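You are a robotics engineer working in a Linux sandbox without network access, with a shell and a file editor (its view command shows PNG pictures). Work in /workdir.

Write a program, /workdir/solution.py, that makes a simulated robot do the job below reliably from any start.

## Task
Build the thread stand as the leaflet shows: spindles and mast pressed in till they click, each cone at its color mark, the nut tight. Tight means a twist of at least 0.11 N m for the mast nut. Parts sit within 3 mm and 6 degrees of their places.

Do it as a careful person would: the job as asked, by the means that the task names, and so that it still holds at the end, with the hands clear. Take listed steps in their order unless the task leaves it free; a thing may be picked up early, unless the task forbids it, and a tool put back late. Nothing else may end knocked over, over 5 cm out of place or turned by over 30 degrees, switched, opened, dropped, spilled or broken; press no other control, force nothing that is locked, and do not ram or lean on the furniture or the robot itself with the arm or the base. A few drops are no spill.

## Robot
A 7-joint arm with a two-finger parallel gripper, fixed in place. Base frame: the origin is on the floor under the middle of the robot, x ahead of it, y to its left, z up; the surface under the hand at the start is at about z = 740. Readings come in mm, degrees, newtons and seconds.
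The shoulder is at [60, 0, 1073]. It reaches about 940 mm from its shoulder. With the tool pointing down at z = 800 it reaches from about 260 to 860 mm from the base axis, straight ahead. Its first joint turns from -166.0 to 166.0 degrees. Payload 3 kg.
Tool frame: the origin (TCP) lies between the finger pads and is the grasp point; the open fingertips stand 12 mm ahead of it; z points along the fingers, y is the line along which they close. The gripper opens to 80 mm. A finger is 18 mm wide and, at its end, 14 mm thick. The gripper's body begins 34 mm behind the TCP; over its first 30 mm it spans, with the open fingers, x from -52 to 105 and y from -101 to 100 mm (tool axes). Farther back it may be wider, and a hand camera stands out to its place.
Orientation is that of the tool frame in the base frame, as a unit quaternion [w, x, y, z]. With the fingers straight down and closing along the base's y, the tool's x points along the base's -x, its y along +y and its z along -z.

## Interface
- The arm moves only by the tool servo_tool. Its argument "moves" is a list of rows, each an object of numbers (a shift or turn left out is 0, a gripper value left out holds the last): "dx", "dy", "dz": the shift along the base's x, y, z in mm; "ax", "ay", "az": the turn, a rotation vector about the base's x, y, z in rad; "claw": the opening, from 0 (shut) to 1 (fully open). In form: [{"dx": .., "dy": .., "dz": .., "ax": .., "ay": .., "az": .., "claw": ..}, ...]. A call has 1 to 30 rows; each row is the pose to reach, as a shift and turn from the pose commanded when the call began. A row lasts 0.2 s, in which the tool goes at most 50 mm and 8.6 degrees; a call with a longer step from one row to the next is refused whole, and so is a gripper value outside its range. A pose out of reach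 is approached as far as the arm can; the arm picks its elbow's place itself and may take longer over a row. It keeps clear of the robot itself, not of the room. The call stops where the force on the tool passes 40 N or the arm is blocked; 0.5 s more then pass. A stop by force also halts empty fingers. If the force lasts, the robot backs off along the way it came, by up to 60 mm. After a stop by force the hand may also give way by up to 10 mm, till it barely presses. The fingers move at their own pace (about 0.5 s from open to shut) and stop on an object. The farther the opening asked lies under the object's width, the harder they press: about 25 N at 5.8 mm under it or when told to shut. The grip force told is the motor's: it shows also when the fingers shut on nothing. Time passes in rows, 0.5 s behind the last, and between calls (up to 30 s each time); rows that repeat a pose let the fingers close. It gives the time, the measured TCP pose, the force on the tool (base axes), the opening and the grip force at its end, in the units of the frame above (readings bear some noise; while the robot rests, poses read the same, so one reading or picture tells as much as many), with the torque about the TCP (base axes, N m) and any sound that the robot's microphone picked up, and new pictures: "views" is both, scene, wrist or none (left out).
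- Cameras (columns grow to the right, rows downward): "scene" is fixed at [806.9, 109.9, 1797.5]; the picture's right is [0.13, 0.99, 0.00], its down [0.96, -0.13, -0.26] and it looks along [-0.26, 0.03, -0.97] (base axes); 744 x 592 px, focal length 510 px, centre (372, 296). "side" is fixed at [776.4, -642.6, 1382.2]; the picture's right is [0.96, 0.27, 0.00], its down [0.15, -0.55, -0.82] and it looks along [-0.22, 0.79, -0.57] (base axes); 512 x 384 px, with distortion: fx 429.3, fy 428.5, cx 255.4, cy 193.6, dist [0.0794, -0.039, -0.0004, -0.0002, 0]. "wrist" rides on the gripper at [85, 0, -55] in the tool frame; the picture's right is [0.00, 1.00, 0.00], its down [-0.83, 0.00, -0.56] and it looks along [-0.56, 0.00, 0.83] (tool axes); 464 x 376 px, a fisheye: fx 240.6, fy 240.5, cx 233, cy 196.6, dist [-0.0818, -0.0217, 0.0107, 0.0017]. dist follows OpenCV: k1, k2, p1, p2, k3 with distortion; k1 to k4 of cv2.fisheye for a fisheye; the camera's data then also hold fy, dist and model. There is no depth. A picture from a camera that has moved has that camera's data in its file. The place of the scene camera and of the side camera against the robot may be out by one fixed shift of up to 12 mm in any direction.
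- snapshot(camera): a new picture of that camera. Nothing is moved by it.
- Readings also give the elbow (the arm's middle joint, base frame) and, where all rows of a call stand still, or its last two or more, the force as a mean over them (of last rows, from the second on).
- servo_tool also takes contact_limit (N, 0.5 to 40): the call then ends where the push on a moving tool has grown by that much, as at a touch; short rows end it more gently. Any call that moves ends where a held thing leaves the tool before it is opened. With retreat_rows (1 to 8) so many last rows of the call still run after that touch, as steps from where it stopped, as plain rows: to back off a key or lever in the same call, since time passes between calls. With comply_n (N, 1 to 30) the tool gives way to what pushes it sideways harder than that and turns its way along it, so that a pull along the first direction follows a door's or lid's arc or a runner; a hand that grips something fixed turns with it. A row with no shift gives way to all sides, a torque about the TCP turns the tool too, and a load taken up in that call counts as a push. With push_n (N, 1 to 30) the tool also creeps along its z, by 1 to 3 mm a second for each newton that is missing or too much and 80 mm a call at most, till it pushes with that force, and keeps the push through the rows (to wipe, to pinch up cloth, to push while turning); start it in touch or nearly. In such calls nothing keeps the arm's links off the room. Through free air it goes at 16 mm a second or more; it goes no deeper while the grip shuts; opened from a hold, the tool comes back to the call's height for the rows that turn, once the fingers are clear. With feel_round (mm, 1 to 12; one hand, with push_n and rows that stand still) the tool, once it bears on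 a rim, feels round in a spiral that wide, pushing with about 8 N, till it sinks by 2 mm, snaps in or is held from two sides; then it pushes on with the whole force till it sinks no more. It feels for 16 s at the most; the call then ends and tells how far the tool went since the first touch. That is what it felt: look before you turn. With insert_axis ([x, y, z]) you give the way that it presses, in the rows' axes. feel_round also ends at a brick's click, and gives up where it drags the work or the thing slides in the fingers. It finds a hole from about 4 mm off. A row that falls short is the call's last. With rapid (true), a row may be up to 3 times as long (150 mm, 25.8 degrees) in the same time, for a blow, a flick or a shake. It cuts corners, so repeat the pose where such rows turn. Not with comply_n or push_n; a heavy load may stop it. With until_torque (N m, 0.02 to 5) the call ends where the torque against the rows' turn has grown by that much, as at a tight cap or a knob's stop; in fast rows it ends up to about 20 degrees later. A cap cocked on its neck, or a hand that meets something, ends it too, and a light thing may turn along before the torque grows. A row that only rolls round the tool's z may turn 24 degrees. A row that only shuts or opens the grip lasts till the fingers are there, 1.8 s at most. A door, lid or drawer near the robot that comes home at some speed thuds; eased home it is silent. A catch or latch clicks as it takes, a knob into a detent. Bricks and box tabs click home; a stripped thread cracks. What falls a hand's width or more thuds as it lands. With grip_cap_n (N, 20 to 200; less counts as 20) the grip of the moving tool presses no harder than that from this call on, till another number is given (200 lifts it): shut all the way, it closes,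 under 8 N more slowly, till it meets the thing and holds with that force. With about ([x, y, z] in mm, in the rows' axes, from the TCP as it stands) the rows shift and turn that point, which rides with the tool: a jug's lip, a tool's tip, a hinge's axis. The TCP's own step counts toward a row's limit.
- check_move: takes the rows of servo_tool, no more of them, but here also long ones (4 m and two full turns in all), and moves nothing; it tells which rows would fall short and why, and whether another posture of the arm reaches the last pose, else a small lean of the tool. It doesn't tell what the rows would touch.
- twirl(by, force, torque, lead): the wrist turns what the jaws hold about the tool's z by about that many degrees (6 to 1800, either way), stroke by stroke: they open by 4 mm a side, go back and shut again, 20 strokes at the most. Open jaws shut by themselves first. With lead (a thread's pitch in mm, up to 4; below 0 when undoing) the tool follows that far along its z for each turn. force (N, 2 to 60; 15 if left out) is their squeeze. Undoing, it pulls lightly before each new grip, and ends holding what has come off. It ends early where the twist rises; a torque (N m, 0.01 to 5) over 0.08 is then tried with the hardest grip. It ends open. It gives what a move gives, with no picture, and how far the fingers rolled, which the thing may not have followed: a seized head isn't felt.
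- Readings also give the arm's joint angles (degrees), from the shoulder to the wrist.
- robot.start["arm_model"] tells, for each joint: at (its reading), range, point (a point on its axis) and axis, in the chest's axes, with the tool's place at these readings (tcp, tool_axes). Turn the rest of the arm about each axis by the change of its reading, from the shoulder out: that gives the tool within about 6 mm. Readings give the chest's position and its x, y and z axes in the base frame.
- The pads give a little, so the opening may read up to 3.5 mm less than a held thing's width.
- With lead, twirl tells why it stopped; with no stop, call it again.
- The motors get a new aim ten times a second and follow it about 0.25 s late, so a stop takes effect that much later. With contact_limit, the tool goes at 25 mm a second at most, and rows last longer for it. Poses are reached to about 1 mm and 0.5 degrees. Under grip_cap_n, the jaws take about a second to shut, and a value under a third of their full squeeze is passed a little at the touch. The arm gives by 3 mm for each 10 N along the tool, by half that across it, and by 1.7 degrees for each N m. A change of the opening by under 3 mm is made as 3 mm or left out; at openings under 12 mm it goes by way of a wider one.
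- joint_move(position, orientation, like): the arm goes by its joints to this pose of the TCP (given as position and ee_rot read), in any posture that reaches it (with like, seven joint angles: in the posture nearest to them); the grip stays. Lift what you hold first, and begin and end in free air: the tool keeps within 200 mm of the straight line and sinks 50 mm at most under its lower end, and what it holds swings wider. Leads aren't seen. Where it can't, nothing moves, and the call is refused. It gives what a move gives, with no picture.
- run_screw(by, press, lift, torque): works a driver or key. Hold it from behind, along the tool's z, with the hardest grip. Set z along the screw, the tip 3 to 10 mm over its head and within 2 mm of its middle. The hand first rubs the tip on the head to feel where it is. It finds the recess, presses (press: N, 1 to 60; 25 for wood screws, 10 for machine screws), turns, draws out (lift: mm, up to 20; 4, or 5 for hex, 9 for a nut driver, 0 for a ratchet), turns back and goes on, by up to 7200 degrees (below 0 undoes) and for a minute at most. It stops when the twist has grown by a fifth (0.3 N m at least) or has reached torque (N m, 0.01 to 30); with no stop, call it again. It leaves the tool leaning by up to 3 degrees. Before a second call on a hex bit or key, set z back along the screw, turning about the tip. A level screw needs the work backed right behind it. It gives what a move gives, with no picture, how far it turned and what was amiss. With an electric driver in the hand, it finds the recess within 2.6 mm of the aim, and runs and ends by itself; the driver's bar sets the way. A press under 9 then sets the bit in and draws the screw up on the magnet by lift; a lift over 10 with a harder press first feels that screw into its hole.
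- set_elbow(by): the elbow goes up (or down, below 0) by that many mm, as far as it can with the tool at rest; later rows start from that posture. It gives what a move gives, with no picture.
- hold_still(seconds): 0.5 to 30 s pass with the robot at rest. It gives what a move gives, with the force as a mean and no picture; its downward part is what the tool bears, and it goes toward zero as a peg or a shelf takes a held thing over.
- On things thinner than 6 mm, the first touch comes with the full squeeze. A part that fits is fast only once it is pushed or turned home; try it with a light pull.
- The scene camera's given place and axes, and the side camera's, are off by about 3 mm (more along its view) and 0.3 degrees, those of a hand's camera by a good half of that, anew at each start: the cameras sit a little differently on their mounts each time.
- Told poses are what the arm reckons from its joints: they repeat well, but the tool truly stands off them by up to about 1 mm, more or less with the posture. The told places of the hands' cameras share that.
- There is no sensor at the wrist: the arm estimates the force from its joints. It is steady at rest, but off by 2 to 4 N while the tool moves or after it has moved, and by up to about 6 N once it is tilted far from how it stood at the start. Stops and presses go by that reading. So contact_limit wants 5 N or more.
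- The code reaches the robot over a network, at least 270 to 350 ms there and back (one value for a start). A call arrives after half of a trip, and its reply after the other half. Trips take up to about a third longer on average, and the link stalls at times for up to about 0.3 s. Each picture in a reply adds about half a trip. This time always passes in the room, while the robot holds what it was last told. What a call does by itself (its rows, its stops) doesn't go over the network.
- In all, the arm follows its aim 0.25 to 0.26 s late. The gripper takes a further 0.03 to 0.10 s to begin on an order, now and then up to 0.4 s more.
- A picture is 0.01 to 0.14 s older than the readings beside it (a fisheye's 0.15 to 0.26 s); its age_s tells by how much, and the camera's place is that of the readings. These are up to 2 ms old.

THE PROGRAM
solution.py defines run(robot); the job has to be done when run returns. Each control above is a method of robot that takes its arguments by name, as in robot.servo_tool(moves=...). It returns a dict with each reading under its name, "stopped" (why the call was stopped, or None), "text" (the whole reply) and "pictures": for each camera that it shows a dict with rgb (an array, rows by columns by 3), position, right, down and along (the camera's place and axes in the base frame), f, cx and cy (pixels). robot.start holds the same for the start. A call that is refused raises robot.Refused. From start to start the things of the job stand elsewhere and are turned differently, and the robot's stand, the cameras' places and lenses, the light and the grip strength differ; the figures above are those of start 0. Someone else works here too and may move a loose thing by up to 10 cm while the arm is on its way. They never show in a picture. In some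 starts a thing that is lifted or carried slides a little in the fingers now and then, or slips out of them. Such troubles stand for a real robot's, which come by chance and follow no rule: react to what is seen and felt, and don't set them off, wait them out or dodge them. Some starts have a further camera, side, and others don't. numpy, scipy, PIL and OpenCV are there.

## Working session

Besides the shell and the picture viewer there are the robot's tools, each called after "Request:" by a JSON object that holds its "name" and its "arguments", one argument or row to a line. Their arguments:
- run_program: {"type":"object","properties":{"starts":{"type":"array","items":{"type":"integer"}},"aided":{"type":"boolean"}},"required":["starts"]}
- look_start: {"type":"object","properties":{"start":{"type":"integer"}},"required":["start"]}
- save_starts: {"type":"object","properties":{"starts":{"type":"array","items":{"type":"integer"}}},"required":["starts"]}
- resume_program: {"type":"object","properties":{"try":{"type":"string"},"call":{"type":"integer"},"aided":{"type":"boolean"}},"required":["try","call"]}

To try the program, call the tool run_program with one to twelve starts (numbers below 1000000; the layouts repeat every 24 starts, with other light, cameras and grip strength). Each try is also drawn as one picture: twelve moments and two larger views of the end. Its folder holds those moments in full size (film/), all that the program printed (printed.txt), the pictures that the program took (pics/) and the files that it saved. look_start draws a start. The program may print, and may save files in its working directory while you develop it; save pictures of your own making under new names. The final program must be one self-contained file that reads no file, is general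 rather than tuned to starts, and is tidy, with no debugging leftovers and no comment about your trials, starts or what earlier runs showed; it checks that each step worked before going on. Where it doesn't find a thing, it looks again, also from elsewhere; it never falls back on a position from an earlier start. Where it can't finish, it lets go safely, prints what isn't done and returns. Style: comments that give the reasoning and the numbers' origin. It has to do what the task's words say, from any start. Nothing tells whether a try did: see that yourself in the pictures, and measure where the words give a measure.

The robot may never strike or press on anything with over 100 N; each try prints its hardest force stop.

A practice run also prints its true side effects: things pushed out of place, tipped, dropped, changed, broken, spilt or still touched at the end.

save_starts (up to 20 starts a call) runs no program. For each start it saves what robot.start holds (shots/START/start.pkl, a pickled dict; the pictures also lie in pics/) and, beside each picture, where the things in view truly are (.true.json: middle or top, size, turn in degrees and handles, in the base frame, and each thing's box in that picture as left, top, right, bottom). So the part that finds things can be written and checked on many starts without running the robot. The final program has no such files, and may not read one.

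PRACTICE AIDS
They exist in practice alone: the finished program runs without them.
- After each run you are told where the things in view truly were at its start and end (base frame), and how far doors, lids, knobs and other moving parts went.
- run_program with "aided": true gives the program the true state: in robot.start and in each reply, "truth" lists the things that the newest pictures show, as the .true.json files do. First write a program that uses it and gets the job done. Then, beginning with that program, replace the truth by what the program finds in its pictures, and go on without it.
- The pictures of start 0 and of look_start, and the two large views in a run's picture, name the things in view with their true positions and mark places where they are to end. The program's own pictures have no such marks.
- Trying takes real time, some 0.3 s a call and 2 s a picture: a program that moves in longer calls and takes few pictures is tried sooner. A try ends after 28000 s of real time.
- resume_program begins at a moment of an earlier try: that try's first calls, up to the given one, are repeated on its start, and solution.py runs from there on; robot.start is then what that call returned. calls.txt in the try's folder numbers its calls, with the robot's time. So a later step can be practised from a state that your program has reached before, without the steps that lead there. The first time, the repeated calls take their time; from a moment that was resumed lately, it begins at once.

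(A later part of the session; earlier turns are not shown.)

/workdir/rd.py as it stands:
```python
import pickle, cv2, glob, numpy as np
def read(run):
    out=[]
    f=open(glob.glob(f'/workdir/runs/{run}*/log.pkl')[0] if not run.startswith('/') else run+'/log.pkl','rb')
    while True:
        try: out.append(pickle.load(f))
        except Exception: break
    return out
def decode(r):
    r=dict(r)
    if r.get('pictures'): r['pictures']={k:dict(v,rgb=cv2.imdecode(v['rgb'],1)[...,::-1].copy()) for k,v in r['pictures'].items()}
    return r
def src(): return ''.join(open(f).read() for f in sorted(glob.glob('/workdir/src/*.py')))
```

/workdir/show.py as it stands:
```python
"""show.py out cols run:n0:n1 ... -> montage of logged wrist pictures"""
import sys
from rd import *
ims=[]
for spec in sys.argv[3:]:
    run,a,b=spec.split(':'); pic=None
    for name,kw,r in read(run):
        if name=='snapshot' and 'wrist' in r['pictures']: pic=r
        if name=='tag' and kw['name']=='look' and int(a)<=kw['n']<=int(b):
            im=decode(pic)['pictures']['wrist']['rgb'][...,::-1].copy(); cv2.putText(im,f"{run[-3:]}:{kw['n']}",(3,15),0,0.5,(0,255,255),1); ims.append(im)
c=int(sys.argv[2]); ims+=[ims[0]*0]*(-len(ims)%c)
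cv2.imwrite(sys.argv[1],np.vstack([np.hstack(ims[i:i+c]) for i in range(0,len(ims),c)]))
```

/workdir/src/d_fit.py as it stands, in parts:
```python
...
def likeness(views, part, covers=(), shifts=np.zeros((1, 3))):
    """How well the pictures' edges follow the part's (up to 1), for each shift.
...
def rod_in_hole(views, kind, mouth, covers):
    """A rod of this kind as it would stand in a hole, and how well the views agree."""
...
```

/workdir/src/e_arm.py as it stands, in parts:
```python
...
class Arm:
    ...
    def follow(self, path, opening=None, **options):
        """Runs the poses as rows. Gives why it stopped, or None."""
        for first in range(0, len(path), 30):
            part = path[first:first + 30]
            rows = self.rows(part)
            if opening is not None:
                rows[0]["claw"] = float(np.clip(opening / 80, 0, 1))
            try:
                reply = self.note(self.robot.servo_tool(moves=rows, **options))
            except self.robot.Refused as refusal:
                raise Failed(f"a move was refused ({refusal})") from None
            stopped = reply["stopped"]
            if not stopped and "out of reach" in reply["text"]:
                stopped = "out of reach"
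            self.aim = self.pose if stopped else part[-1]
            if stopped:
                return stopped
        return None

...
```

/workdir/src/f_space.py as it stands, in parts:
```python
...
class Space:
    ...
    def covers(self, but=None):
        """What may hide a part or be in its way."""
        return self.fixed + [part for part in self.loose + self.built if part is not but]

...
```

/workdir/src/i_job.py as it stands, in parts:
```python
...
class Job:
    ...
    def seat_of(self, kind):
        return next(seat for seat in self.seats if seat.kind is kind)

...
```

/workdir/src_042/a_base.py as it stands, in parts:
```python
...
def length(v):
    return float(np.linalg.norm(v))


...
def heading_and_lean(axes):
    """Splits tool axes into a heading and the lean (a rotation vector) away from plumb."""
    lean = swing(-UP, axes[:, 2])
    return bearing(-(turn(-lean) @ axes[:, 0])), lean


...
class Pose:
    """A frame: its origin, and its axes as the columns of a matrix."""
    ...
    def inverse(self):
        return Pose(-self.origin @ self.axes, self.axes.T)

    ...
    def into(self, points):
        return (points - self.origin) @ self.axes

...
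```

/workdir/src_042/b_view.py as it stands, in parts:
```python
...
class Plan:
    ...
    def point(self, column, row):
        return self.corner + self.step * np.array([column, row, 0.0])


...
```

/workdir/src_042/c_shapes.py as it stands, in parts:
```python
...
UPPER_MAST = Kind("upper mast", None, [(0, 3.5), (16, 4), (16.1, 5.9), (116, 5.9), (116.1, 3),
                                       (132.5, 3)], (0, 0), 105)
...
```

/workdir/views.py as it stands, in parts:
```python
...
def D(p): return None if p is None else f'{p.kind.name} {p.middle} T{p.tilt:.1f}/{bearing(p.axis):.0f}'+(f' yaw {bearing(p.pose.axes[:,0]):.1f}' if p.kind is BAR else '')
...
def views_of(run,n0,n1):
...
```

```bash
cd /workdir && for s in 178 181 183 186 188 558; do grep -h DROP runs/054_start$s/log.txt | tail -2 | cut -c1-140; echo; done; n=$(grep -n "DROP upper" runs/054_start178/log.txt | head -1 | cut -d: -f1); tail -n +$n runs/054_start178/log.txt | sed "s/servo_tool //; s/'contact_limit'/cl/" | cut -c1-190 | head -70
```

```text
[616 t1007] DROP upper mast row 4 of 22 foot [ 224.7 -118.2  828. ] way [-17.4  10.5   0. ]
[707 t1210] DROP upper mast row 3 of 21 foot [-286.5 -128.5  843.4] way [17.  10.7 -0.1]

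[345 t545] DROP cone holder row 9 of 18 foot [-202.5 -226.8  779.7] way [-14.7  13.    0.7]
[538 t840] DROP upper mast row 6 of 14 foot [-77.5 -51.3 789. ] way [14.6 -5.6 19.5]

[798 t1446] DROP red cone row 13 of 21 foot [  38.6 -205.5  788.1] way [-1.4 11.  24.8]
[859 t1524] DROP blue cone row 6 of 16 foot [ 250.  -127.5  767. ] way [-26.1   0.    0. ]

[795 t1470] DROP cone holder row 8 of 20 foot [ 119.2 -240.6  782.3] way [-19.    1.1 -13.3]
[990 t1770] DROP upper mast row 3 of 14 foot [-150.3  -23.5  789. ] way [24.3 -9.3  0. ]

[179 t274] DROP foam pad row 8 of 16 foot [-226.3 -131.3  799.8] way [25.7  4.2  2.4]
[475 t707] DROP red cone row 7 of 18 foot [ 137.4 -204.9  783.4] way [-26.5   0.   -0. ]

[73 t144] DROP guide bar row 11 of 25 foot [-201.8 -168.4  788.3] way [-27.9   0.   -2.3]

[545 t832] DROP upper mast row 11 of 14 foot [-12.  -76.4 889. ] way [12.  -4.6  2. ]
[545 t832] bring FAILED Slipped it slipped out of the fingers
[545 t832] fit FAILED Slipped it slipped out of the fingers
[545 t832] upper mast: it slipped out of the fingers
[563 t856] noted upper mast [' [  -2.  -128.7  776.9] T90.0/110 ']
[569 t900] look_at upper mast [  -2.  -129.5  776.9] T90.0/110 L 0.43 was [-0.   0.8 -0. ] 
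[569 t900] SEARCH upper mast [  -1.7 -129.8  776.9] T90.0/-70
[577 t923] look_at upper mast [  -1.8 -129.5  776.9] T90.0/-70 L 0.23 was [ 0.1 -0.3  0. ] 
[581 t936] look_again upper mast [  -1.6 -129.3  777. ] T90.0/-70 L 0.61 was [-0.1 -0.2 -0.1] 
[585 t950]     {cl: 7} z 777.0 F [2.1 2.  0.5] op 29.1 []
[588 t955] check_load upper mast L 0.21 -> 0.63 shift [ 1.9  0.  -0. ] foot [ 9.9 -0.5 10. ] turn [0.  7.  0.3] 
[588 t955] TOOK upper mast head 112 lean 36 slant -48 op 10.8 42.9 load [-11.1   0.    8.9]
[588 t955] brought upper mast None
[588 t955] brought upper mast None
[588 t955] brought upper mast None
[588 t955] brought upper mast None
[588 t955] brought upper mast None
[588 t955] brought upper mast None
[588 t955] brought upper mast None
[591 t965]     {cl: 5} z 775.1 F [2.1 2.2 0.4] op 10.8 []
[593 t968] SET DOWN upper mast [ 269.9 -200.1  754.9] T90.0/-90 head 90 lean 30
[593 t968] not built upper mast 

[601 t981] look_at upper mast [ 265.1 -200.2  754.9] T90.0/-90 L 0.52 was [ 4.9  0.  -0. ] 
[605 t988] look_again upper mast [ 265.1 -200.2  754.9] T90.0/-90 L 0.65 was [ 0. -0. -0.] 
[609 t996]     {cl: 7} z 764.5 F [ 0.1  1.8 -1.9] op 29.7 []
[610 t998]     {cl: 5} z 762.9 F [ 0.3  1.4 -1.6] op 29.7 ['stopped in row 6: touch']
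[614 t1004] check_load upper mast L 0.55 -> 0.55 shift [ 0. -0.  0.] foot [ 0. -0.  0.] turn [ 0. -0. -0.] 
[614 t1004] TOOK upper mast head 90 lean 10 slant -80 op 10.8 43.0 load [2.1 0.  8.3]
[616 t1007] DROP upper mast row 4 of 22 foot [ 224.7 -118.2  828. ] way [-17.4  10.5   0. ]
[616 t1007] bring FAILED Slipped it slipped out of the fingers
[616 t1007] fit FAILED Slipped it slipped out of the fingers
[616 t1007] upper mast: it slipped out of the fingers
[634 t1031] noted upper mast [' [ 217.6 -180.5  754.9] T90.0/94 ']
[641 t1078] look_at upper mast [ 217.4 -180.6  754.9] T90.0/94 L 0.53 was [ 0.1  0.1 -0. ] 
[641 t1078] SEARCH upper mast [ 217.4 -180.6  754.9] T90.0/94
[651 t1102] look_at upper mast [ 217.5 -180.6  754.9] T90.0/95 L 0.49 was [-0.1  0.   0. ] 
[655 t1110] look_again upper mast [ 217.8 -180.8  755. ] T90.0/94 L 0.47 was [-0.3  0.2 -0. ] 
[659 t1118]     {cl: 7} z 765.6 F [2.7 0.1 0.4] op 29.1 []
[660 t1120]     {cl: 5} z 764.2 F [ 2.2 -0.2  0.7] op 29.1 ['stopped in row 6: touch']
[664 t1127] check_load upper mast L 0.29 -> 0.59 shift [1.4 0.5 3.4] foot [-22.4   2.3  60. ] turn [-0.4 34.  -1.2] 
[664 t1127] TOOK upper mast head -86 lean 40 slant -96 op 10.8 43.6 load [-5.4  0.5 11.3]
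[667 t1133] check_load upper mast L 0.49 -> 0.49 shift [ 0. -0.  0.] foot [0. 0. 0.] turn [ 0. -0. -0.] 
[668 t1135] brought upper mast ('head 4 lean 96', 'goal z', np.float64(964.2), 'short', 0, 'off', array([-0.1,  0.4]))
[669 t1138]     {cl: 7} z 962.5 F [ 2.1 -0.9 -0.3] op 10.8 []
[670 t1140]     {cl: 7} z 950.9 F [ 0.9 -0.6 -0.4] op 10.8 []
[670 t1140] fit FAILED Failed it has passed beside its hole
[670 t1140] upper mast: it has passed beside its hole
[675 t1151] check_load upper mast L 0.52 -> 0.52 shift [-0.  0. -0.] foot [ 0. -0. -0.] turn [-0.  0. -0.] 
[676 t1153] brought upper mast ('head 154 lean 96', 'goal z', np.float64(964.2), 'short', 0, 'off', array([-0.1,  0.1]))
[677 t1156]     {cl: 7} z 962.1 F [-4.2  0.7  1.6] op 10.8 []
[678 t1157]     {cl: 7} z 951.0 F [-3.3  0.5  2.6] op 10.8 []
[678 t1157] fit FAILED Failed it has passed beside its hole
[678 t1157] upper mast: it has passed beside its hole
[682 t1167]     {cl: 5} z 774.8 F [ 0.2  2.3 -3.8] op 10.8 ['stopped in row 6: touch']
[684 t1171] SET DOWN upper mast [-270.5 -200.1  754.9] T90.0/-59 head 120 lean 5
[692 t1184] look_at upper mast [-271.2 -195.5  754.9] T90.0/-60 L 0.55 was [ 0.7 -4.6  0. ] 
[696 t1191] look_again upper mast [-271.2 -195.4  754.9] T89.9/-61 L 0.63 was [ 0.  -0.1 -0. ] 
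[700 t1198]     {cl: 7} z 765.4 F [ 1.3  1.7 -2. ] op 30.0 []
[701 t1200]     {cl: 5} z 763.5 F [ 1.   1.5 -2.1] op 30.0 ['stopped in row 6: touch']
[705 t1206] check_load upper mast L 0.52 -> 0.52 shift [ 0. -0. -0.] foot [ 0. -0. -0.] turn [ 0. -0.  0.] 
[705 t1206] TOOK upper mast head 120 lean 15 slant -75 op 10.8 43.1 load [2.5 0.  8.8]
[707 t1210]     {} z 861.8 F [-1.   2.  -0.9] op 18.9 ['heard: thud']
[707 t1210] DROP upper mast row 3 of 21 foot [-286.5 -128.5  843.4] way [17.  10.7 -0.1]
[707 t1210] bring FAILED Slipped it slipped out of the fingers
[707 t1210] fit FAILED Slipped it slipped out of the fingers
[707 t1210] upper mast: it slipped out of the fingers
[725 t1234] noted upper mast [' [-236.  -177.7  754.9] T90.0/121 ']
[733 t1282] look_at upper mast [-235.9 -177.9  754.9] T90.0/121 L 0.51 was [-0.1  0.2 -0. ] 
[733 t1282] SEARCH upper mast [-235.7 -178.1  754.9] T90.0/-60
```

```bash
cd /workdir && n=$(grep -n "DROP" runs/054_start558/log.txt | head -1 | cut -d: -f1); tail -n +$n runs/054_start558/log.txt | sed "s/servo_tool //; s/'contact_limit'/cl/" | cut -c1-170 | uniq -f2 -c | head -30
```

```text
      1 [73 t144] DROP guide bar row 11 of 25 foot [-201.8 -168.4  788.3] way [-27.9   0.   -2.3]
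      1 [73 t144] set_down FAILED Slipped it slipped out of the fingers
      1 [73 t144] guide bar: it slipped out of the fingers
      1 [85 t164] noted guide bar [' [-192.6 -170.6  771.1] T4.6/-148 yaw 32.5 true-est [ 0.1  0.  -0.1] T6']
      1 [88 t171] look_at guide bar [-192.6 -170.4  771.5] T4.6/-148 yaw 32.6 L 0.87 was [-0.  -0.2 -0.4] true-est [ 0.1 -0.2 -0.5] T6
      1 [88 t171] SEARCH guide bar [-192.6 -170.4  771.5] T4.6/-148 yaw 32.6
      1 [93 t176] look_at guide bar [-193.1 -170.9  772.7] T4.0/-148 yaw 32.5 L 0.87 was [ 0.5  0.5 -1.2] true-est [ 0.5  0.3 -1.7] T6
      1 [97 t180] look_again guide bar [-193.1 -170.8  771.8] T4.5/-148 yaw 32.5 L 0.79 was [ 0.1 -0.1  0.9] true-est [ 0.6  0.2 -0.8] T6
      1 [101 t184]     {cl: 7} z 771.8 F [0.9 0.4 1.1] op 39.3 []
      1 [103 t188] TOOK guide bar head 33 lean 5 slant 0 op 21.3 27.8 load [-0.2  0.   0. ]
      1 [103 t188] set_down FAILED Failed there is no room to set it down
      1 [103 t188] guide bar: there is no room to set it down
      1 [104 t189] set_down FAILED Failed there is no room to set it down
      1 [104 t189] guide bar: there is no room to set it down
      1 [105 t191] set_down FAILED Failed there is no room to set it down
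      1 [105 t191] guide bar: there is no room to set it down
      1 [106 t193] set_down FAILED Failed there is no room to set it down
      1 [106 t193] guide bar: there is no room to set it down
      1 [107 t195] set_down FAILED Failed there is no room to set it down
      1 [107 t195] guide bar: there is no room to set it down
      1 [108 t197] set_down FAILED Failed there is no room to set it down
      1 [108 t197] guide bar: there is no room to set it down
      1 [109 t199] set_down FAILED Failed there is no room to set it down
      1 [109 t199] guide bar: there is no room to set it down
      1 [110 t201] set_down FAILED Failed there is no room to set it down
      1 [110 t201] guide bar: there is no room to set it down
      1 [111 t203] set_down FAILED Failed there is no room to set it down
      1 [111 t203] guide bar: there is no room to set it down
      1 [112 t205] set_down FAILED Failed there is no room to set it down
      1 [112 t205] guide bar: there is no room to set it down
```

```bash
cd /workdir && cat > lt.sh <<'E'
#!/bin/bash
# lt.sh run firstcall lines
awk -v a=$2 '{n=substr($1,2)+0} n>=a' runs/$1/log.txt | grep -v "FAILED Slipped\|fit FAILED" | sed "s/servo_tool //; s/'contact_limit'/cl/; s/np.float64//; s/upper mast/UM/g; s/  */ /g" | cut -c1-${4:-170} | uniq -f2 | head -$3
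E
chmod +x lt.sh; ./lt.sh 054_start178 734 45; python3 - <<'E'
from rd import *
n=0
for m,k,r in read('054_start558'):
    if m=='state': n=k['n']
    if 100<=n<=104 and m not in('state','tag'): print(n,m,r.get('joint angles'),r.get('text','')[:150] if m=='check_move' else '',r.get('refused'))
E
```

```text
[742 t1299] look_at UM [-235.8 -178. 754.9] T90.0/-59 L 0.55 was [ 0.1 -0.1 0. ] 
[746 t1307] look_again UM [-235.9 -177.9 754.9] T90.0/-60 L 0.63 was [ 0.1 -0.1 -0. ] 
[750 t1314] {cl: 7} z 765.6 F [ 1.3 3.3 -0.9] op 29.1 []
[751 t1316] {cl: 5} z 764.0 F [ 1.4 3.6 -0.9] op 29.1 ['stopped in row 6: touch']
[755 t1323] check_load UM L 0.37 -> 0.37 shift [-0. -0. -0.] foot [ 0. -0. -0.] turn [ 0. -0. -0.] 
[755 t1323] TOOK UM head 120 lean 25 slant -65 op 10.8 42.8 load [ 4.3 -0. 9. ]
[758 t1328] check_load UM L 0.48 -> 0.48 shift [ 0. 0. -0.] foot [-0. 0. 0.] turn [ 0. -0. -0.] 
[759 t1331] brought UM ('head 105 lean 65', 'goal z', (959.9), 'short', 0, 'off', array([0.1, 0.2]))
[760 t1334] {cl: 7} z 960.4 F [-3.6 0.2 -0.5] op 10.8 ['stopped in row 8: touch']
[761 t1335] {cl: 7} z 960.4 F [-3.6 0.4 -0.8] op 10.8 ['stopped in row 3: touch']
[763 t1338] UM: it has not clicked yet and needs a new hold from above
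[779 t1360] noted UM []
[839 t1501] SEARCH False
[863 t1560] noted UM []
[899 t1641] noted UM [' [-242.9 -2. 772.9] T90.0/1 ']
[904 t1686] look_at FAILED Failed the hand has met something UM [-242.9 -2. 772.9] T90.0/1
[904 t1686] search FAILED Failed the hand has met something
[904 t1686] UM: the hand has met something
[913 t1704] look_at FAILED Failed the hand has met something UM [-242.9 -2. 772.9] T90.0/1
[913 t1704] take FAILED Failed the hand has met something UM [-242.9 -2. 772.9] T90.0/1
[913 t1704] UM: the hand has met something
[924 t1724] look_at FAILED Lost it isn't where it was last seen UM [-242.9 -2. 772.9] T90.0/1
[924 t1724] take FAILED Lost it isn't where it was last seen UM [-242.9 -2. 772.9] T90.0/1
[924 t1724] UM: it isn't where it was last seen
[943 t1755] DRAGGED board [-5.4 1.8 -0. ] 0.2
[943 t1755] noted UM []
[1003 t1896] SEARCH False
[1027 t1955] noted UM []
[1063 t2036] SEARCH False
[1063 t2036] Stopped: no UM is to be seen.
[1063 t2036] Not fitted: UM, guide bar, nut.
100 servo_tool [87.6, 36.5, -0.1, 116.2, -8.8, 24.9, 62.9]  None
101 servo_tool [87.6, 36.5, -0.1, 116.2, -8.8, 24.9, 62.9]  None
102 servo_tool [87.3, 33.1, 0.3, 117.2, -8.5, 27.3, 62.6]  None
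103 servo_tool [86.8, 28.0, 1.0, 118.3, -8.1, 31.4, 62.0]  None
104 servo_tool [86.3, 23.1, 1.6, 118.7, -7.5, 35.7, 61.3]  None
```

```bash
cd /workdir && python3 - <<'E'
from views import *
n=0
for m,k,r in read('054_start178'):
    if m=='state': n=k['n']; kit=Pose(*k['kit'])
    if 758<=n<=935 and m in('servo_tool','joint_move') and 'force' in r:
        p=kit.inverse()@Pose(r['position'],Rotation.from_quat(np.roll(r['ee_rot'],-1)).as_matrix()); h,l=heading_and_lean(p.axes)
        heard=[x for x in r['text'].splitlines() if x.startswith('heard')]
        if length(r['force'])>7 or heard or r['stopped'] or n<781: print(n+1,m,p.origin,round(h),round(length(l)),r['force'],r['joint angles'],heard,r['stopped'])
E
python3 show.py v/a.png 4 054_start178:758:790
```

```text
759 servo_tool [ -2.6 -71.2 981. ] 105 65 [-2.7, 2.1, -3.3] [-83.9, -57.1, 137.4, 67.2, -12.4, 112.4, -52.0] [] None
760 servo_tool [ -2.6 -70.9 960.4] 105 65 [-3.6, 0.2, -0.5] [-84.0, -58.7, 137.6, 67.5, -11.2, 111.0, -51.1] [] stopped in row 8: the force on the tool changed by as much as was asked; the commanded pose now lies on the row's line, as far along as the tool got
761 servo_tool [ -2.7 -70.8 960.4] 105 65 [-3.6, 0.4, -0.8] [-83.9, -58.7, 137.4, 67.5, -11.1, 111.0, -51.2] [] stopped in row 3: the force on the tool changed by as much as was asked; the commanded pose now lies on the row's line, as far along as the tool got
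762 servo_tool [ -2.7 -70.8 960.4] 105 65 [-3.3, 0.6, -0.9] [-83.9, -58.8, 137.4, 67.5, -11.1, 111.0, -51.2] [] None
763 servo_tool [  -2.8  -71.  1005.4] 105 65 [-4.0, 0.1, -4.2] [-82.8, -56.3, 135.1, 66.3, -12.5, 114.1, -54.1] [] None
764 servo_tool [  -3.   -70.6 1045.2] 105 65 [-3.6, 1.3, -3.7] [-82.3, -54.8, 133.1, 64.1, -13.7, 117.1, -57.0] [] None
766 servo_tool [ -0.4 -19.4 978.9] 90 0 [0.1, 3.4, -1.7] [-82.9, -26.8, 138.0, 103.8, 21.1, 57.5, -43.3] [] None
769 servo_tool [ -49.7 -130.2 1001.1] 45 0 [-1.3, 1.8, -2.2] [-63.9, 0.7, 122.6, 130.1, -0.9, 50.0, 14.2] [] None
772 servo_tool [  42.  -170.9  907. ] 115 0 [1.4, 3.0, -0.1] [-83.5, -18.9, 131.5, 128.4, 21.7, 40.8, -82.3] [] None
775 servo_tool [  -0.4 -116.3  986.2] 90 0 [0.8, -1.3, -3.1] [-71.0, -12.3, 124.6, 122.6, 12.6, 51.1, -43.9] [] None
778 servo_tool [ -29.6 -110.1 1046.2] 45 0 [0.2, 1.6, -3.6] [-60.9, -2.1, 118.3, 121.1, 2.1, 57.7, 10.9] [] None
781 servo_tool [ 329.9 -128.8  898. ] 90 0 [2.2, 2.4, -0.2] [-126.9, -64.0, 141.7, 52.4, 35.5, 73.1, -67.5] [] None
904 servo_tool [-241.4  -42.   836.7] -90 3 [1.1, -6.3, 16.5] [19.9, 42.0, 60.9, 126.5, -59.0, 45.5, -149.3] [] None
905 servo_tool [-241.8  -44.4  867.6] -90 0 [0.7, -4.1, -5.7] [14.4, 41.4, 67.3, 127.0, -53.5, 48.8, -153.6] [] None
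913 servo_tool [-272.6  -29.2  836.9] -134 3 [-4.0, 5.4, 14.8] [30.0, 38.6, 55.2, 123.7, -50.3, 45.6, -106.7] [] None
925 servo_tool [-242.   -57.5  900.2] -89 21 [-2.8, -5.4, -4.7] [21.0, 45.2, 69.0, 113.5, -41.3, 77.9, -160.3] [] None
```

View /workdir/v/a.png

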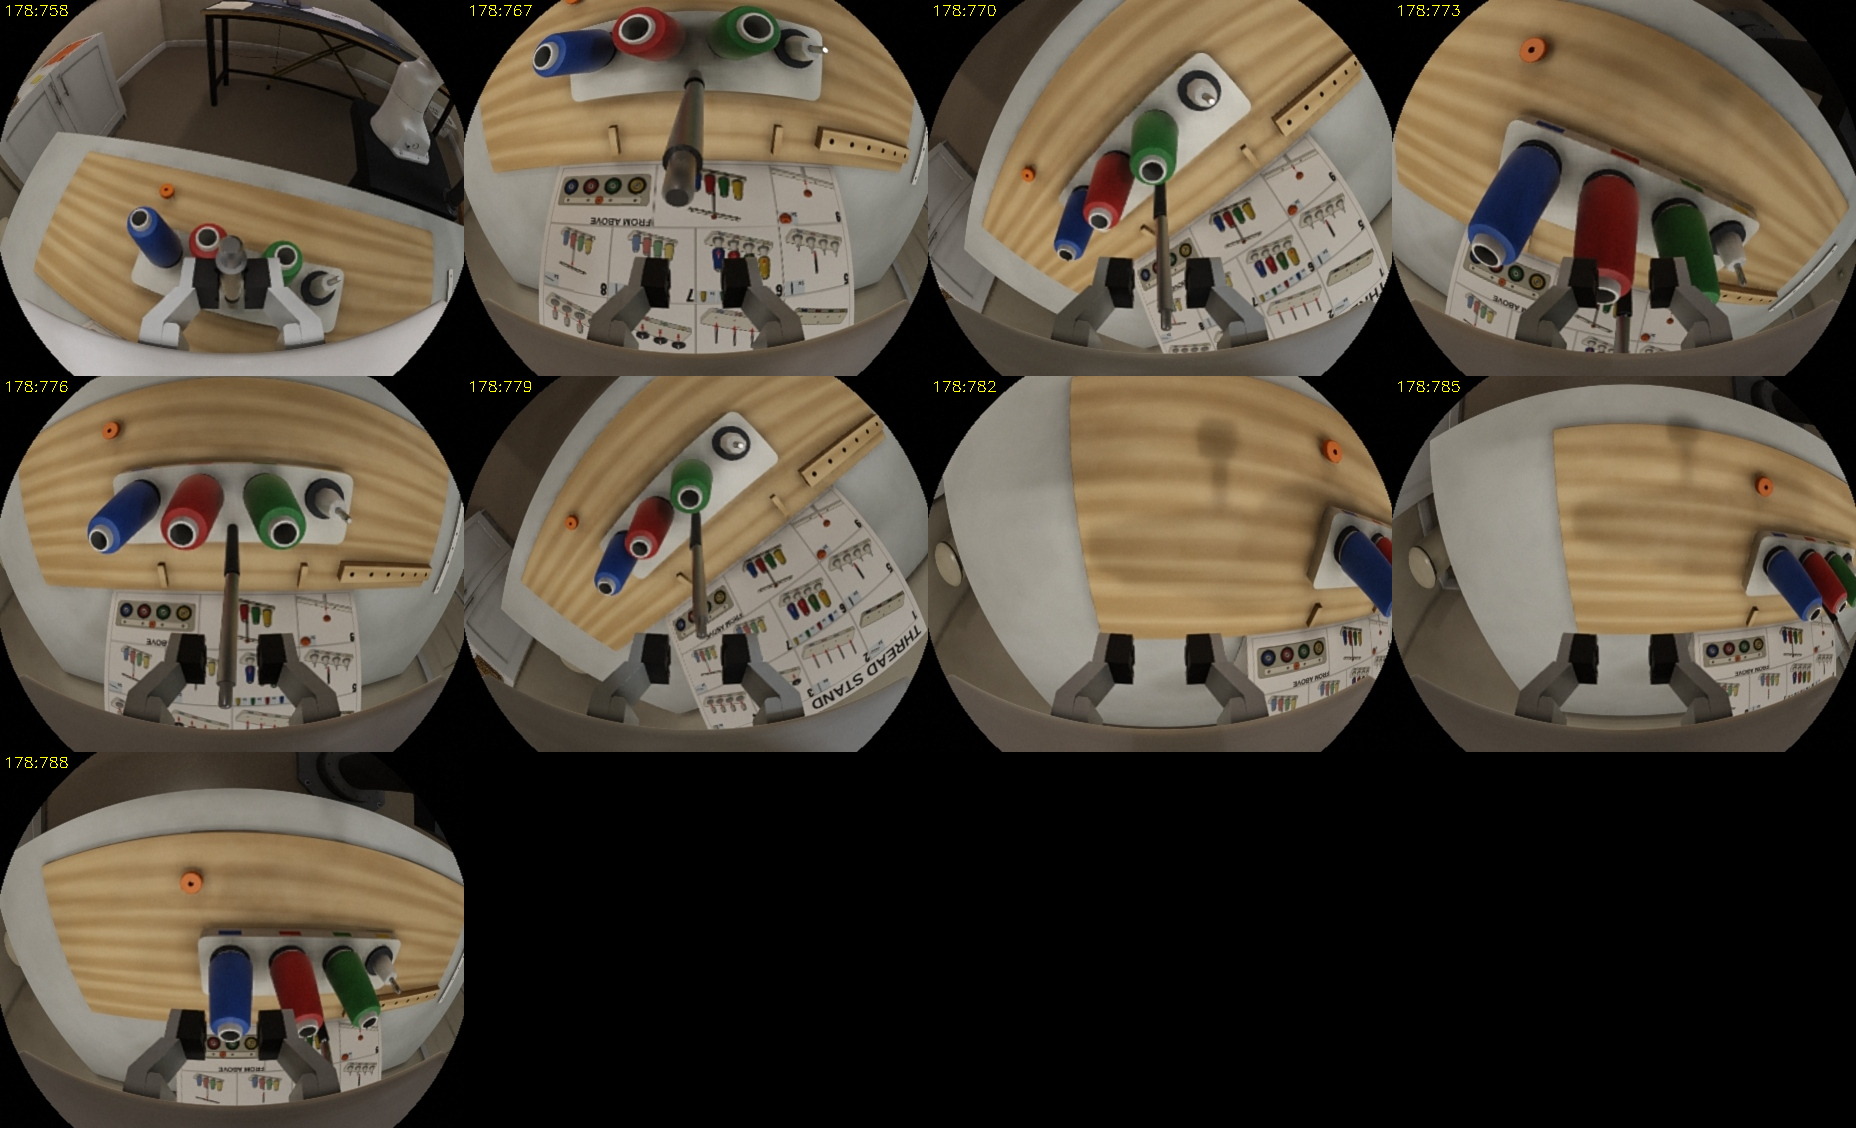

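```bash
cd /workdir && sed -n '/^def likeness/,/^def slide/p;/^def settle(/,/^def /p;/^def rod_in_hole/,$p' src/d_fit.py; python3 - <<'E'
from views import *
n=0; last=None
for m,k,r in read('054_start178'):
    if m=='state': n=k['n']; kit=Pose(*k['kit'])
    if m=='snapshot' and n>430 and n<770:
        t=[kit.into(np.array(t['centre'],float)).round() for t in r.get('truth',[]) if 'yellow' in t['name']]
        s=str(t)
        if s!=last: print(n+1,s)
        last=s
    if 430<n<770 and m=='servo_tool' and 'heard' in r.get('text',''): print(n+1,[x for x in r['text'].splitlines() if x.startswith('heard')])
job,views=views_of('054_start178',766,779)
known=job.space.floors[2:]+job.space.covers(); seat=job.seat_of(UPPER_MAST).part
print([round(float(likeness([v],seat,known)[0]),2) for v in views])
r,s=rod_in_hole(views,UPPER_MAST,seat.point(16),known); print(D(r),s,[round(float(likeness([v],r,known)[0]),2) for v in views])
E
```

```text
def likeness(views, part, covers=(), shifts=np.zeros((1, 3))):
    """How well the pictures' edges follow the part's (up to 1), for each shift.

    Creases count only where they help, as the light may leave them unseen.
    """
    total, weights = np.zeros(len(shifts)), 0.0
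    for view in views:
        points, tangents, bold, share = edges_in(view, part, covers)
        if bold.sum() < 8:
            continue
        _, n = normals_in(view, points, tangents)
        doubled = np.c_[n[:, 0] ** 2 - n[:, 1] ** 2, 2 * n[:, 0] * n[:, 1]]
        match = (sample(view.edges, view.project(points + shifts[:, None])) * doubled).sum(axis=2)
        total += share * np.maximum(match[:, bold].mean(axis=1), match.mean(axis=1))
        weights += share
    return total / max(weights, 0.6)


def slide(views, part, reach, covers=(), ways=(EX, EY)):
def settle(views, part, covers=()):
    """Fits a part that is nearly placed, held to stand where it seems to. Gives its likeness."""
    if part.kind.rod and part.tilt < 10:        # on the bottom of a hole, with a little play
        part = fit(views, part, (1.5, 1.5, 0.3, 0.7, 0.7, 1), covers, pivot=part.point(0))
        return part, likeness(views, part, covers)[0]
    if part.kind.rod:
        part = settle_rod(views, part, covers)
        return part, likeness(views, part, covers)[0]
    if part.kind is BAR:        # too narrow to show its roll
        part = fit(views, part, (4, 4, 3, 0.1, 2, 5), covers, part.pose.axes)
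        return part, likeness(views, part, covers)[0]
    free = fit(views, part, (4, 4, 3, 8, 8, 8), covers)
    free_score, foot = likeness(views, free, covers)[0], free.point(0)
    floor = floor_under(foot + np.array([EX, -EX, EY, -EY]) * 0.35 * part.kind.radii[0])
    gap = abs(foot[2] - floor[0])       # one picture from above may be out by 7 mm in this
    if free.tilt < 9 and np.ptp(floor) == 0 and gap < 8:
        standing = copy(free)
        standing.pose = Pose([*free.middle[:2], floor[0] + part.kind.height / 2],
                             turn(swing(free.axis, UP)) @ free.pose.axes)
        standing = fit(views, standing, (3, 3, 0.6, 0.01, 0.01, 3), covers)
        score = likeness(views, standing, covers)[0]
        if (free.tilt < 4 and gap < 4) or score > free_score - 0.03:
            return standing, score
    return free, free_score


def stands_out(view, rod):
def rod_in_hole(views, kind, mouth, covers):
    """A rod of this kind as it would stand in a hole, and how well the views agree."""
    # In the rack a spindle's foot rests on the board. The other holes have a catch, on which
    # a rod may rest higher.
    in_rack = inside(RACK_AREA, mouth)
    rod = Part.standing(kind, mouth - UP * (HOLE_DEPTH + 2 * (in_rack and kind is SPINDLE)))
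    views = nearest_views(views, rod.point(0.7 * kind.height))
    rod = slide(views, rod, 2.5, covers)[0]
    if not in_rack:
        rod = slide(views, rod.shifted(5 * UP), 6, covers, ways=(UP,))[0]
    return settle(views, rod, covers)


def streaks(view, kind, area):
    """Yields rods lying flat where the view has a streak of their size, the clearest first.

    A rod differs from the floor on both its sides, and unlike the edges of the furniture it ends.
    """
    step, radius = 2.0, kind.width / 2
    plan = Plan(view, area, BOARD + radius + 5, step)
    tone = cv2.GaussianBlur(np.log(plan.rgb + DARK) @ TONE, (0, 0), radius / 3 / step)
    free = plan.valid & ~inside(LEAFLET_AREA, plan.points, -8)
    free &= view.project(plan.points)[..., 1] < 0.66 * len(view.rgb)        # above the fingers
    grid = np.dstack(np.meshgrid(*map(np.arange, free.shape[::-1]))).astype(np.float32)
    half = kind.height / 2 / step
    x, y = np.meshgrid(*[np.arange(-int(half) - 14, int(half) + 15)] * 2)
    headings, scores = np.arange(0, 180, 6), []
    for heading in headings:
        along, across = compass(heading)[:2], compass(heading + 90)[:2]
        left, right = (tone - sample(tone, grid + side * across * (radius + 3) / step)
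                       for side in (-1, 1))
        ridge = np.maximum((left * right).sum(axis=2), 0)
        ridge = ridge / (ridge + 0.12 ** 2) * free
        t, on_line = x * along[0] + y * along[1], abs(x * across[0] + y * across[1]) < 1
        body, *ends = (cv2.filter2D(ridge, -1, np.float32(mask / mask.sum())) for mask in (
            on_line & (abs(t) < 0.9 * half), on_line & (abs(t - half - 9) < 5),
            on_line & (abs(t + half + 9) < 5)))
        scores.append(body - 0.6 * np.maximum(*ends))
    scores = np.array(scores)
    while scores.max() > 0.2:
        i, row, column = np.unravel_index(scores.argmax(), scores.shape)
        rod = Part(kind, plan.point(column, row), compass(headings[i]))
        scores[:, rod.distance(plan.points) < 4] = 0
        yield rod


def raised(rod, eye, heights):
    """The rod with its ends moved along their lines of sight to other heights."""
    ends = [end + (eye - end) * (z - end[2]) / (eye - end)[2]
            for end, z in zip((rod.point(0), rod.point(rod.kind.height)), heights)]
    return Part(rod.kind, (ends[0] + ends[1]) / 2, ends[1] - ends[0])


def find_fallen_rod(views, kind, area, covers, earlier):
    """A rod that lies or leans somewhere, as a list of one or none.

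    What the earlier views show at the same place belongs to the furniture. The bar has been
    moved since then, and its sides look as much like a rod.
    """
    def known(rod):
        if any(np.median(bar.distance(rod.spine())) < 12 for bar in covers if isinstance(bar, Bar)):
            return ROD_SEEN
        return likeness(nearest_views(earlier, rod.middle), rod, covers)[0]

    def merit(rod):
        sunk = max(0.0, -clearance(rod.skin(10), covers, 0) - 3)
        near = nearest_views(views, rod.middle)
        if not near or clearance(rod.middle[None], covers, 1) < 0:
            return 0.0
        return (likeness(near, rod, covers)[0] - 0.4 * (1 - colour_share(near, rod))
                - max(0.0, known(rod) - 0.15) - sunk / 10)

    tried = []
    for view in views:
        for rod in islice(streaks(view, kind, area), 12):
            eye = view.pose.origin
            flat = raised(rod, eye, [floor_under(rod.middle) + kind.width / 2] * 2)
            tried.append((slide([view], flat, 2.5, covers)[1] - known(flat), flat, eye))
    best = ([], 0.55 * ROD_SEEN)      # a close look will tell
    for _, flat, eye in sorted(tried, key=lambda t: -t[0])[:5]:
        near = nearest_views(views, flat.middle) or views
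        levels = flat.middle[2] + np.array([-22, -9, 0, 8, 15, 22, 32, 45])
        levels = levels[levels > TABLE]
        aloft = max((raised(flat, eye, heights) for heights in product(levels, repeat=2)),
                    key=lambda rod: likeness(near, rod, covers)[0] - 0.002 * abs(rod.tilt - 90))
        for rod in (settle_rod(near, flat, covers), settle_rod(near, aloft, covers)):
            if merit(rod) > best[1]:
                best = ([rod], merit(rod))
    return best[0]


def flipped(part):
    return Part(part.kind, part.middle, -part.axis)


def laid(rod, covers):
    """The rod as it rests on what is under it: with its middle as low as that lets it sink."""
    way, along = compass(bearing(rod.axis)), np.linspace(-0.48, 0.48, 20) * rod.kind.height
    spine = rod.middle * [1, 1, 0] + np.outer(along, way)
    columns = spine[:, None] + np.outer(np.arange(TABLE, TABLE + 70), UP)
    # Within 3 mm of an edge it is likelier to lie beside that than on it.
    tops = floor_under(spine + 3 * np.array([EX, -EX, EY, -EY])[:, None]).min(axis=0)
    for thing in covers:
        if thing.distance(rod.middle) < rod.kind.height:
            within = columns[..., 2] * (thing.distance(columns) < -3)
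            tops = np.maximum(tops, within.max(axis=1) + 3.5)
    # It bears on one point to each side of its middle: the two that hold the middle highest.
    slopes = (tops[10:] - tops[:10, None]) / (along[10:] - along[:10, None])
    middles = tops[10:] - slopes * along[10:]
    return Part(rod.kind, [*rod.middle[:2], middles.max() + rod.kind.width / 2],
                unit(way + slopes.flat[middles.argmax()] * UP))


def settle_rod(views, rod, covers):
    """Fits a fallen rod: across its length, then along it, where only its ends tell.

    The pictures give the height of bright steel to about 6 mm only, so it is taken to rest on
    what is under it unless it plainly leans against something.
    """
    def agreement(rod):
        skin = rod.skin(8)
        sunk = np.mean(skin[:, 2] < floor_under(skin) - 1)
        return (likeness(views, rod, covers)[0] + 0.4 * colour_share(views, rod)
                - 0.5 * sunk - 0.007 * min(abs(rod.tilt - 90), 15))

    resting = leaning = rod
    for reach in (36, 12):
        leaning = slide(views, leaning, reach / 2, covers, ways=(leaning.axis,))[0]
        leaning = fit(views, leaning, (3, 3, 3, 4, 4, 4), covers)
        resting = fit(views, resting, (3, 3, 0.1, 0.1, 0.1, 4), covers)
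        aside = 2 * compass(bearing(resting.axis) + 90)
        guesses = [resting, resting.shifted(aside), resting.shifted(-aside),
                   *(resting.turned(angle * UP, resting.middle) for angle in (3, -3))]
        resting = max((laid(guess.shifted(step * guess.axis), covers) for guess in guesses
                       for step in np.linspace(-reach, reach, 13)), key=agreement)
    resting = fit(views, resting, (1, 1, 0.1, 0.1, 0.1, 2), covers)
    leans = abs(leaning.tilt - 90) > 12 and abs(clearance(leaning.skin(10), covers, 7)) < 6
    return leaning if leans and agreement(leaning) > agreement(resting) + 0.05 else resting


def right_way_round(views, rod, covers):
    """A fallen rod, or the same with its ends swapped, whichever fits the views better."""
    return max((settle_rod(views, way, covers) for way in (rod, flipped(rod))),
               key=lambda way: likeness(views, way, covers)[0])
434 ['heard: snap']
441 [array([ 363., -179.,  802.])]
454 [array([-113., -127.,  919.])]
459 [array([-113., -127.,  833.])]
474 ['heard: thud']
477 [array([-220., -302.,   22.])]
545 ['heard: thud']
707 ['heard: thud']
[0.31, 0.22, 0.14, 0.33, 0.23]
upper mast [  0.8 -79.3 924.5] T0.7/35 0.3360587320469276 [0.31, 0.21, 0.09, 0.49, 0.26]
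```

```bash
cd /workdir; wc -l src/*.py; ./lt.sh 054_start178 448 34
```

```text
   153 src/a_base.py
   203 src/b_view.py
   296 src/c_shapes.py
   519 src/d_fit.py
   299 src/e_arm.py
   297 src/f_space.py
   287 src/g_eyes.py
   535 src/h_hands.py
   322 src/i_job.py
     4 src/z_run.py
  2915 total
[449 t687] {cl: 7} z 836.2 F [-1.1 0.1 -0.1] op 60.0 []
[451 t690] TOOK yellow cone head 120 lean 0 slant 0 op 39.9 43.1 load [-0.1 0. -0. ]
[454 t697] check_load yellow cone L 0.85 -> 0.85 shift [0. 0. 0.] foot [ 0. 0. -0.] turn [0. 0. 0.] true-est [-0.3 0.3 -0.2] T0
[455 t700] brought yellow cone ('head 150 lean 0', 'goal z', (867.0), 'short', 0, 'off', array([-0.3, 0.3]))
[456 t704] {cl: 6} z 867.1 F [ 1.2 0.9 -2.8] op 39.9 []
[459 t707] at_seat yellow cone 0.5 L 0.89 true-est [-0.2 0.3 0. ] T0
[459 t707] BUILT yellow cone 
[464 t713] look_at green cone [235.9 -55.4 802.5] T0.0/136 L 0.95 was [-0.7 -0.1 -0.9] true-est [-0.6 0.5 -0.5] T0
[468 t717] look_again green cone [235.7 -55.6 802.8] T0.0/134 L 0.86 was [ 0.2 0.2 -0.3] true-est [-0.4 0.7 -0.8] T0
[472 t722] {cl: 7} z 837.2 F [-0.6 3.4 -0.8] op 60.0 []
[474 t726] {} z 862.0 F [ 0.1 1.4 -4.2] op 41.4 ['heard: thud']
[474 t726] TOOK green cone head 120 lean 0 slant 0 op 41.4 43.0 load [ 0.2 -0. 0.6]
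[477 t731] check_load green cone L 0.86 -> 0.86 shift [0. 0. 0.] foot [0. 0. 0.] turn [ 0. -0. -0.] true-est [-0.6 0.3 -0. ] T0
[478 t733] brought green cone ('head -179 lean 0', 'goal z', (867.6), 'short', 0, 'off', array([-0.2, 0.7]))
[479 t738] {cl: 6} z 867.7 F [ 1.9 0.2 -1. ] op 41.4 []
[482 t741] at_seat green cone 0.0 L 0.86 true-est [-0.2 1.3 0. ] T0
[482 t741] BUILT green cone 
[487 t747] look_at red cone [ 235.4 -160.2 802.6] T0.0/160 L 0.95 was [-0.4 -0.1 -0.4] true-est [-0.1 0.3 -0.6] T0
[491 t750] look_again red cone [ 235.6 -160.3 802.9] T0.0/174 L 0.88 was [-0.2 0.1 -0.2] true-est [-0.3 0.4 -0.9] T0
[495 t756] {cl: 7} z 837.0 F [ 0.6 1.5 -0.5] op 60.3 []
[497 t759] TOOK red cone head 150 lean 0 slant 0 op 40.8 43.0 load [0.3 0. 0.2]
[500 t764] check_load red cone L 0.86 -> 0.86 shift [-0. 0. -0.] foot [-0. 0. -0.] turn [-0. -0. 0.] true-est [-0.2 0.1 -0.6] T1
[501 t766] brought red cone ('head 166 lean 0', 'goal z', (867.2), 'short', 0, 'off', array([-0.3, 0.6]))
[502 t770] {cl: 6} z 868.1 F [-0.3 2.1 -0.9] op 40.8 []
[505 t774] at_seat red cone 0.5 L 0.87 true-est [-0.2 0.2 0. ] T0
[505 t774] BUILT red cone 
[510 t781] look_at blue cone [379.8 -50.3 802.7] T0.0/72 L 0.84 was [ 0.4 0.8 -0.5] true-est [ 0.6 1.3 -0.7] T0
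[514 t785] look_again blue cone [379.7 -50.4 802.7] T0.0/58 L 0.88 was [0.1 0.1 0.1] true-est [ 0.6 1.4 -0.7] T0
[518 t791] {cl: 7} z 836.6 F [ 0.4 3. -2.1] op 60.6 []
[520 t794] TOOK blue cone head 60 lean 30 slant 30 op 39.9 42.7 load [ 0.2 -0. 0.2]
[523 t799] check_load blue cone L 0.87 -> 0.87 shift [ 0. -0. -0.] foot [ 0. -0. -0.] turn [-0. -0. 0.] true-est [-0.5 1. -0.3] T0
[524 t801] brought blue cone ('head 135 lean 30', 'goal z', (867.3), 'short', 0, 'off', array([-0.6, 0.2]))
[525 t806] {cl: 6} z 867.5 F [ 1.9 0.6 -1.9] op 39.9 []
[528 t809] at_seat blue cone 1.0 L 0.8 true-est [-0.2 1.2 0. ] T0
```

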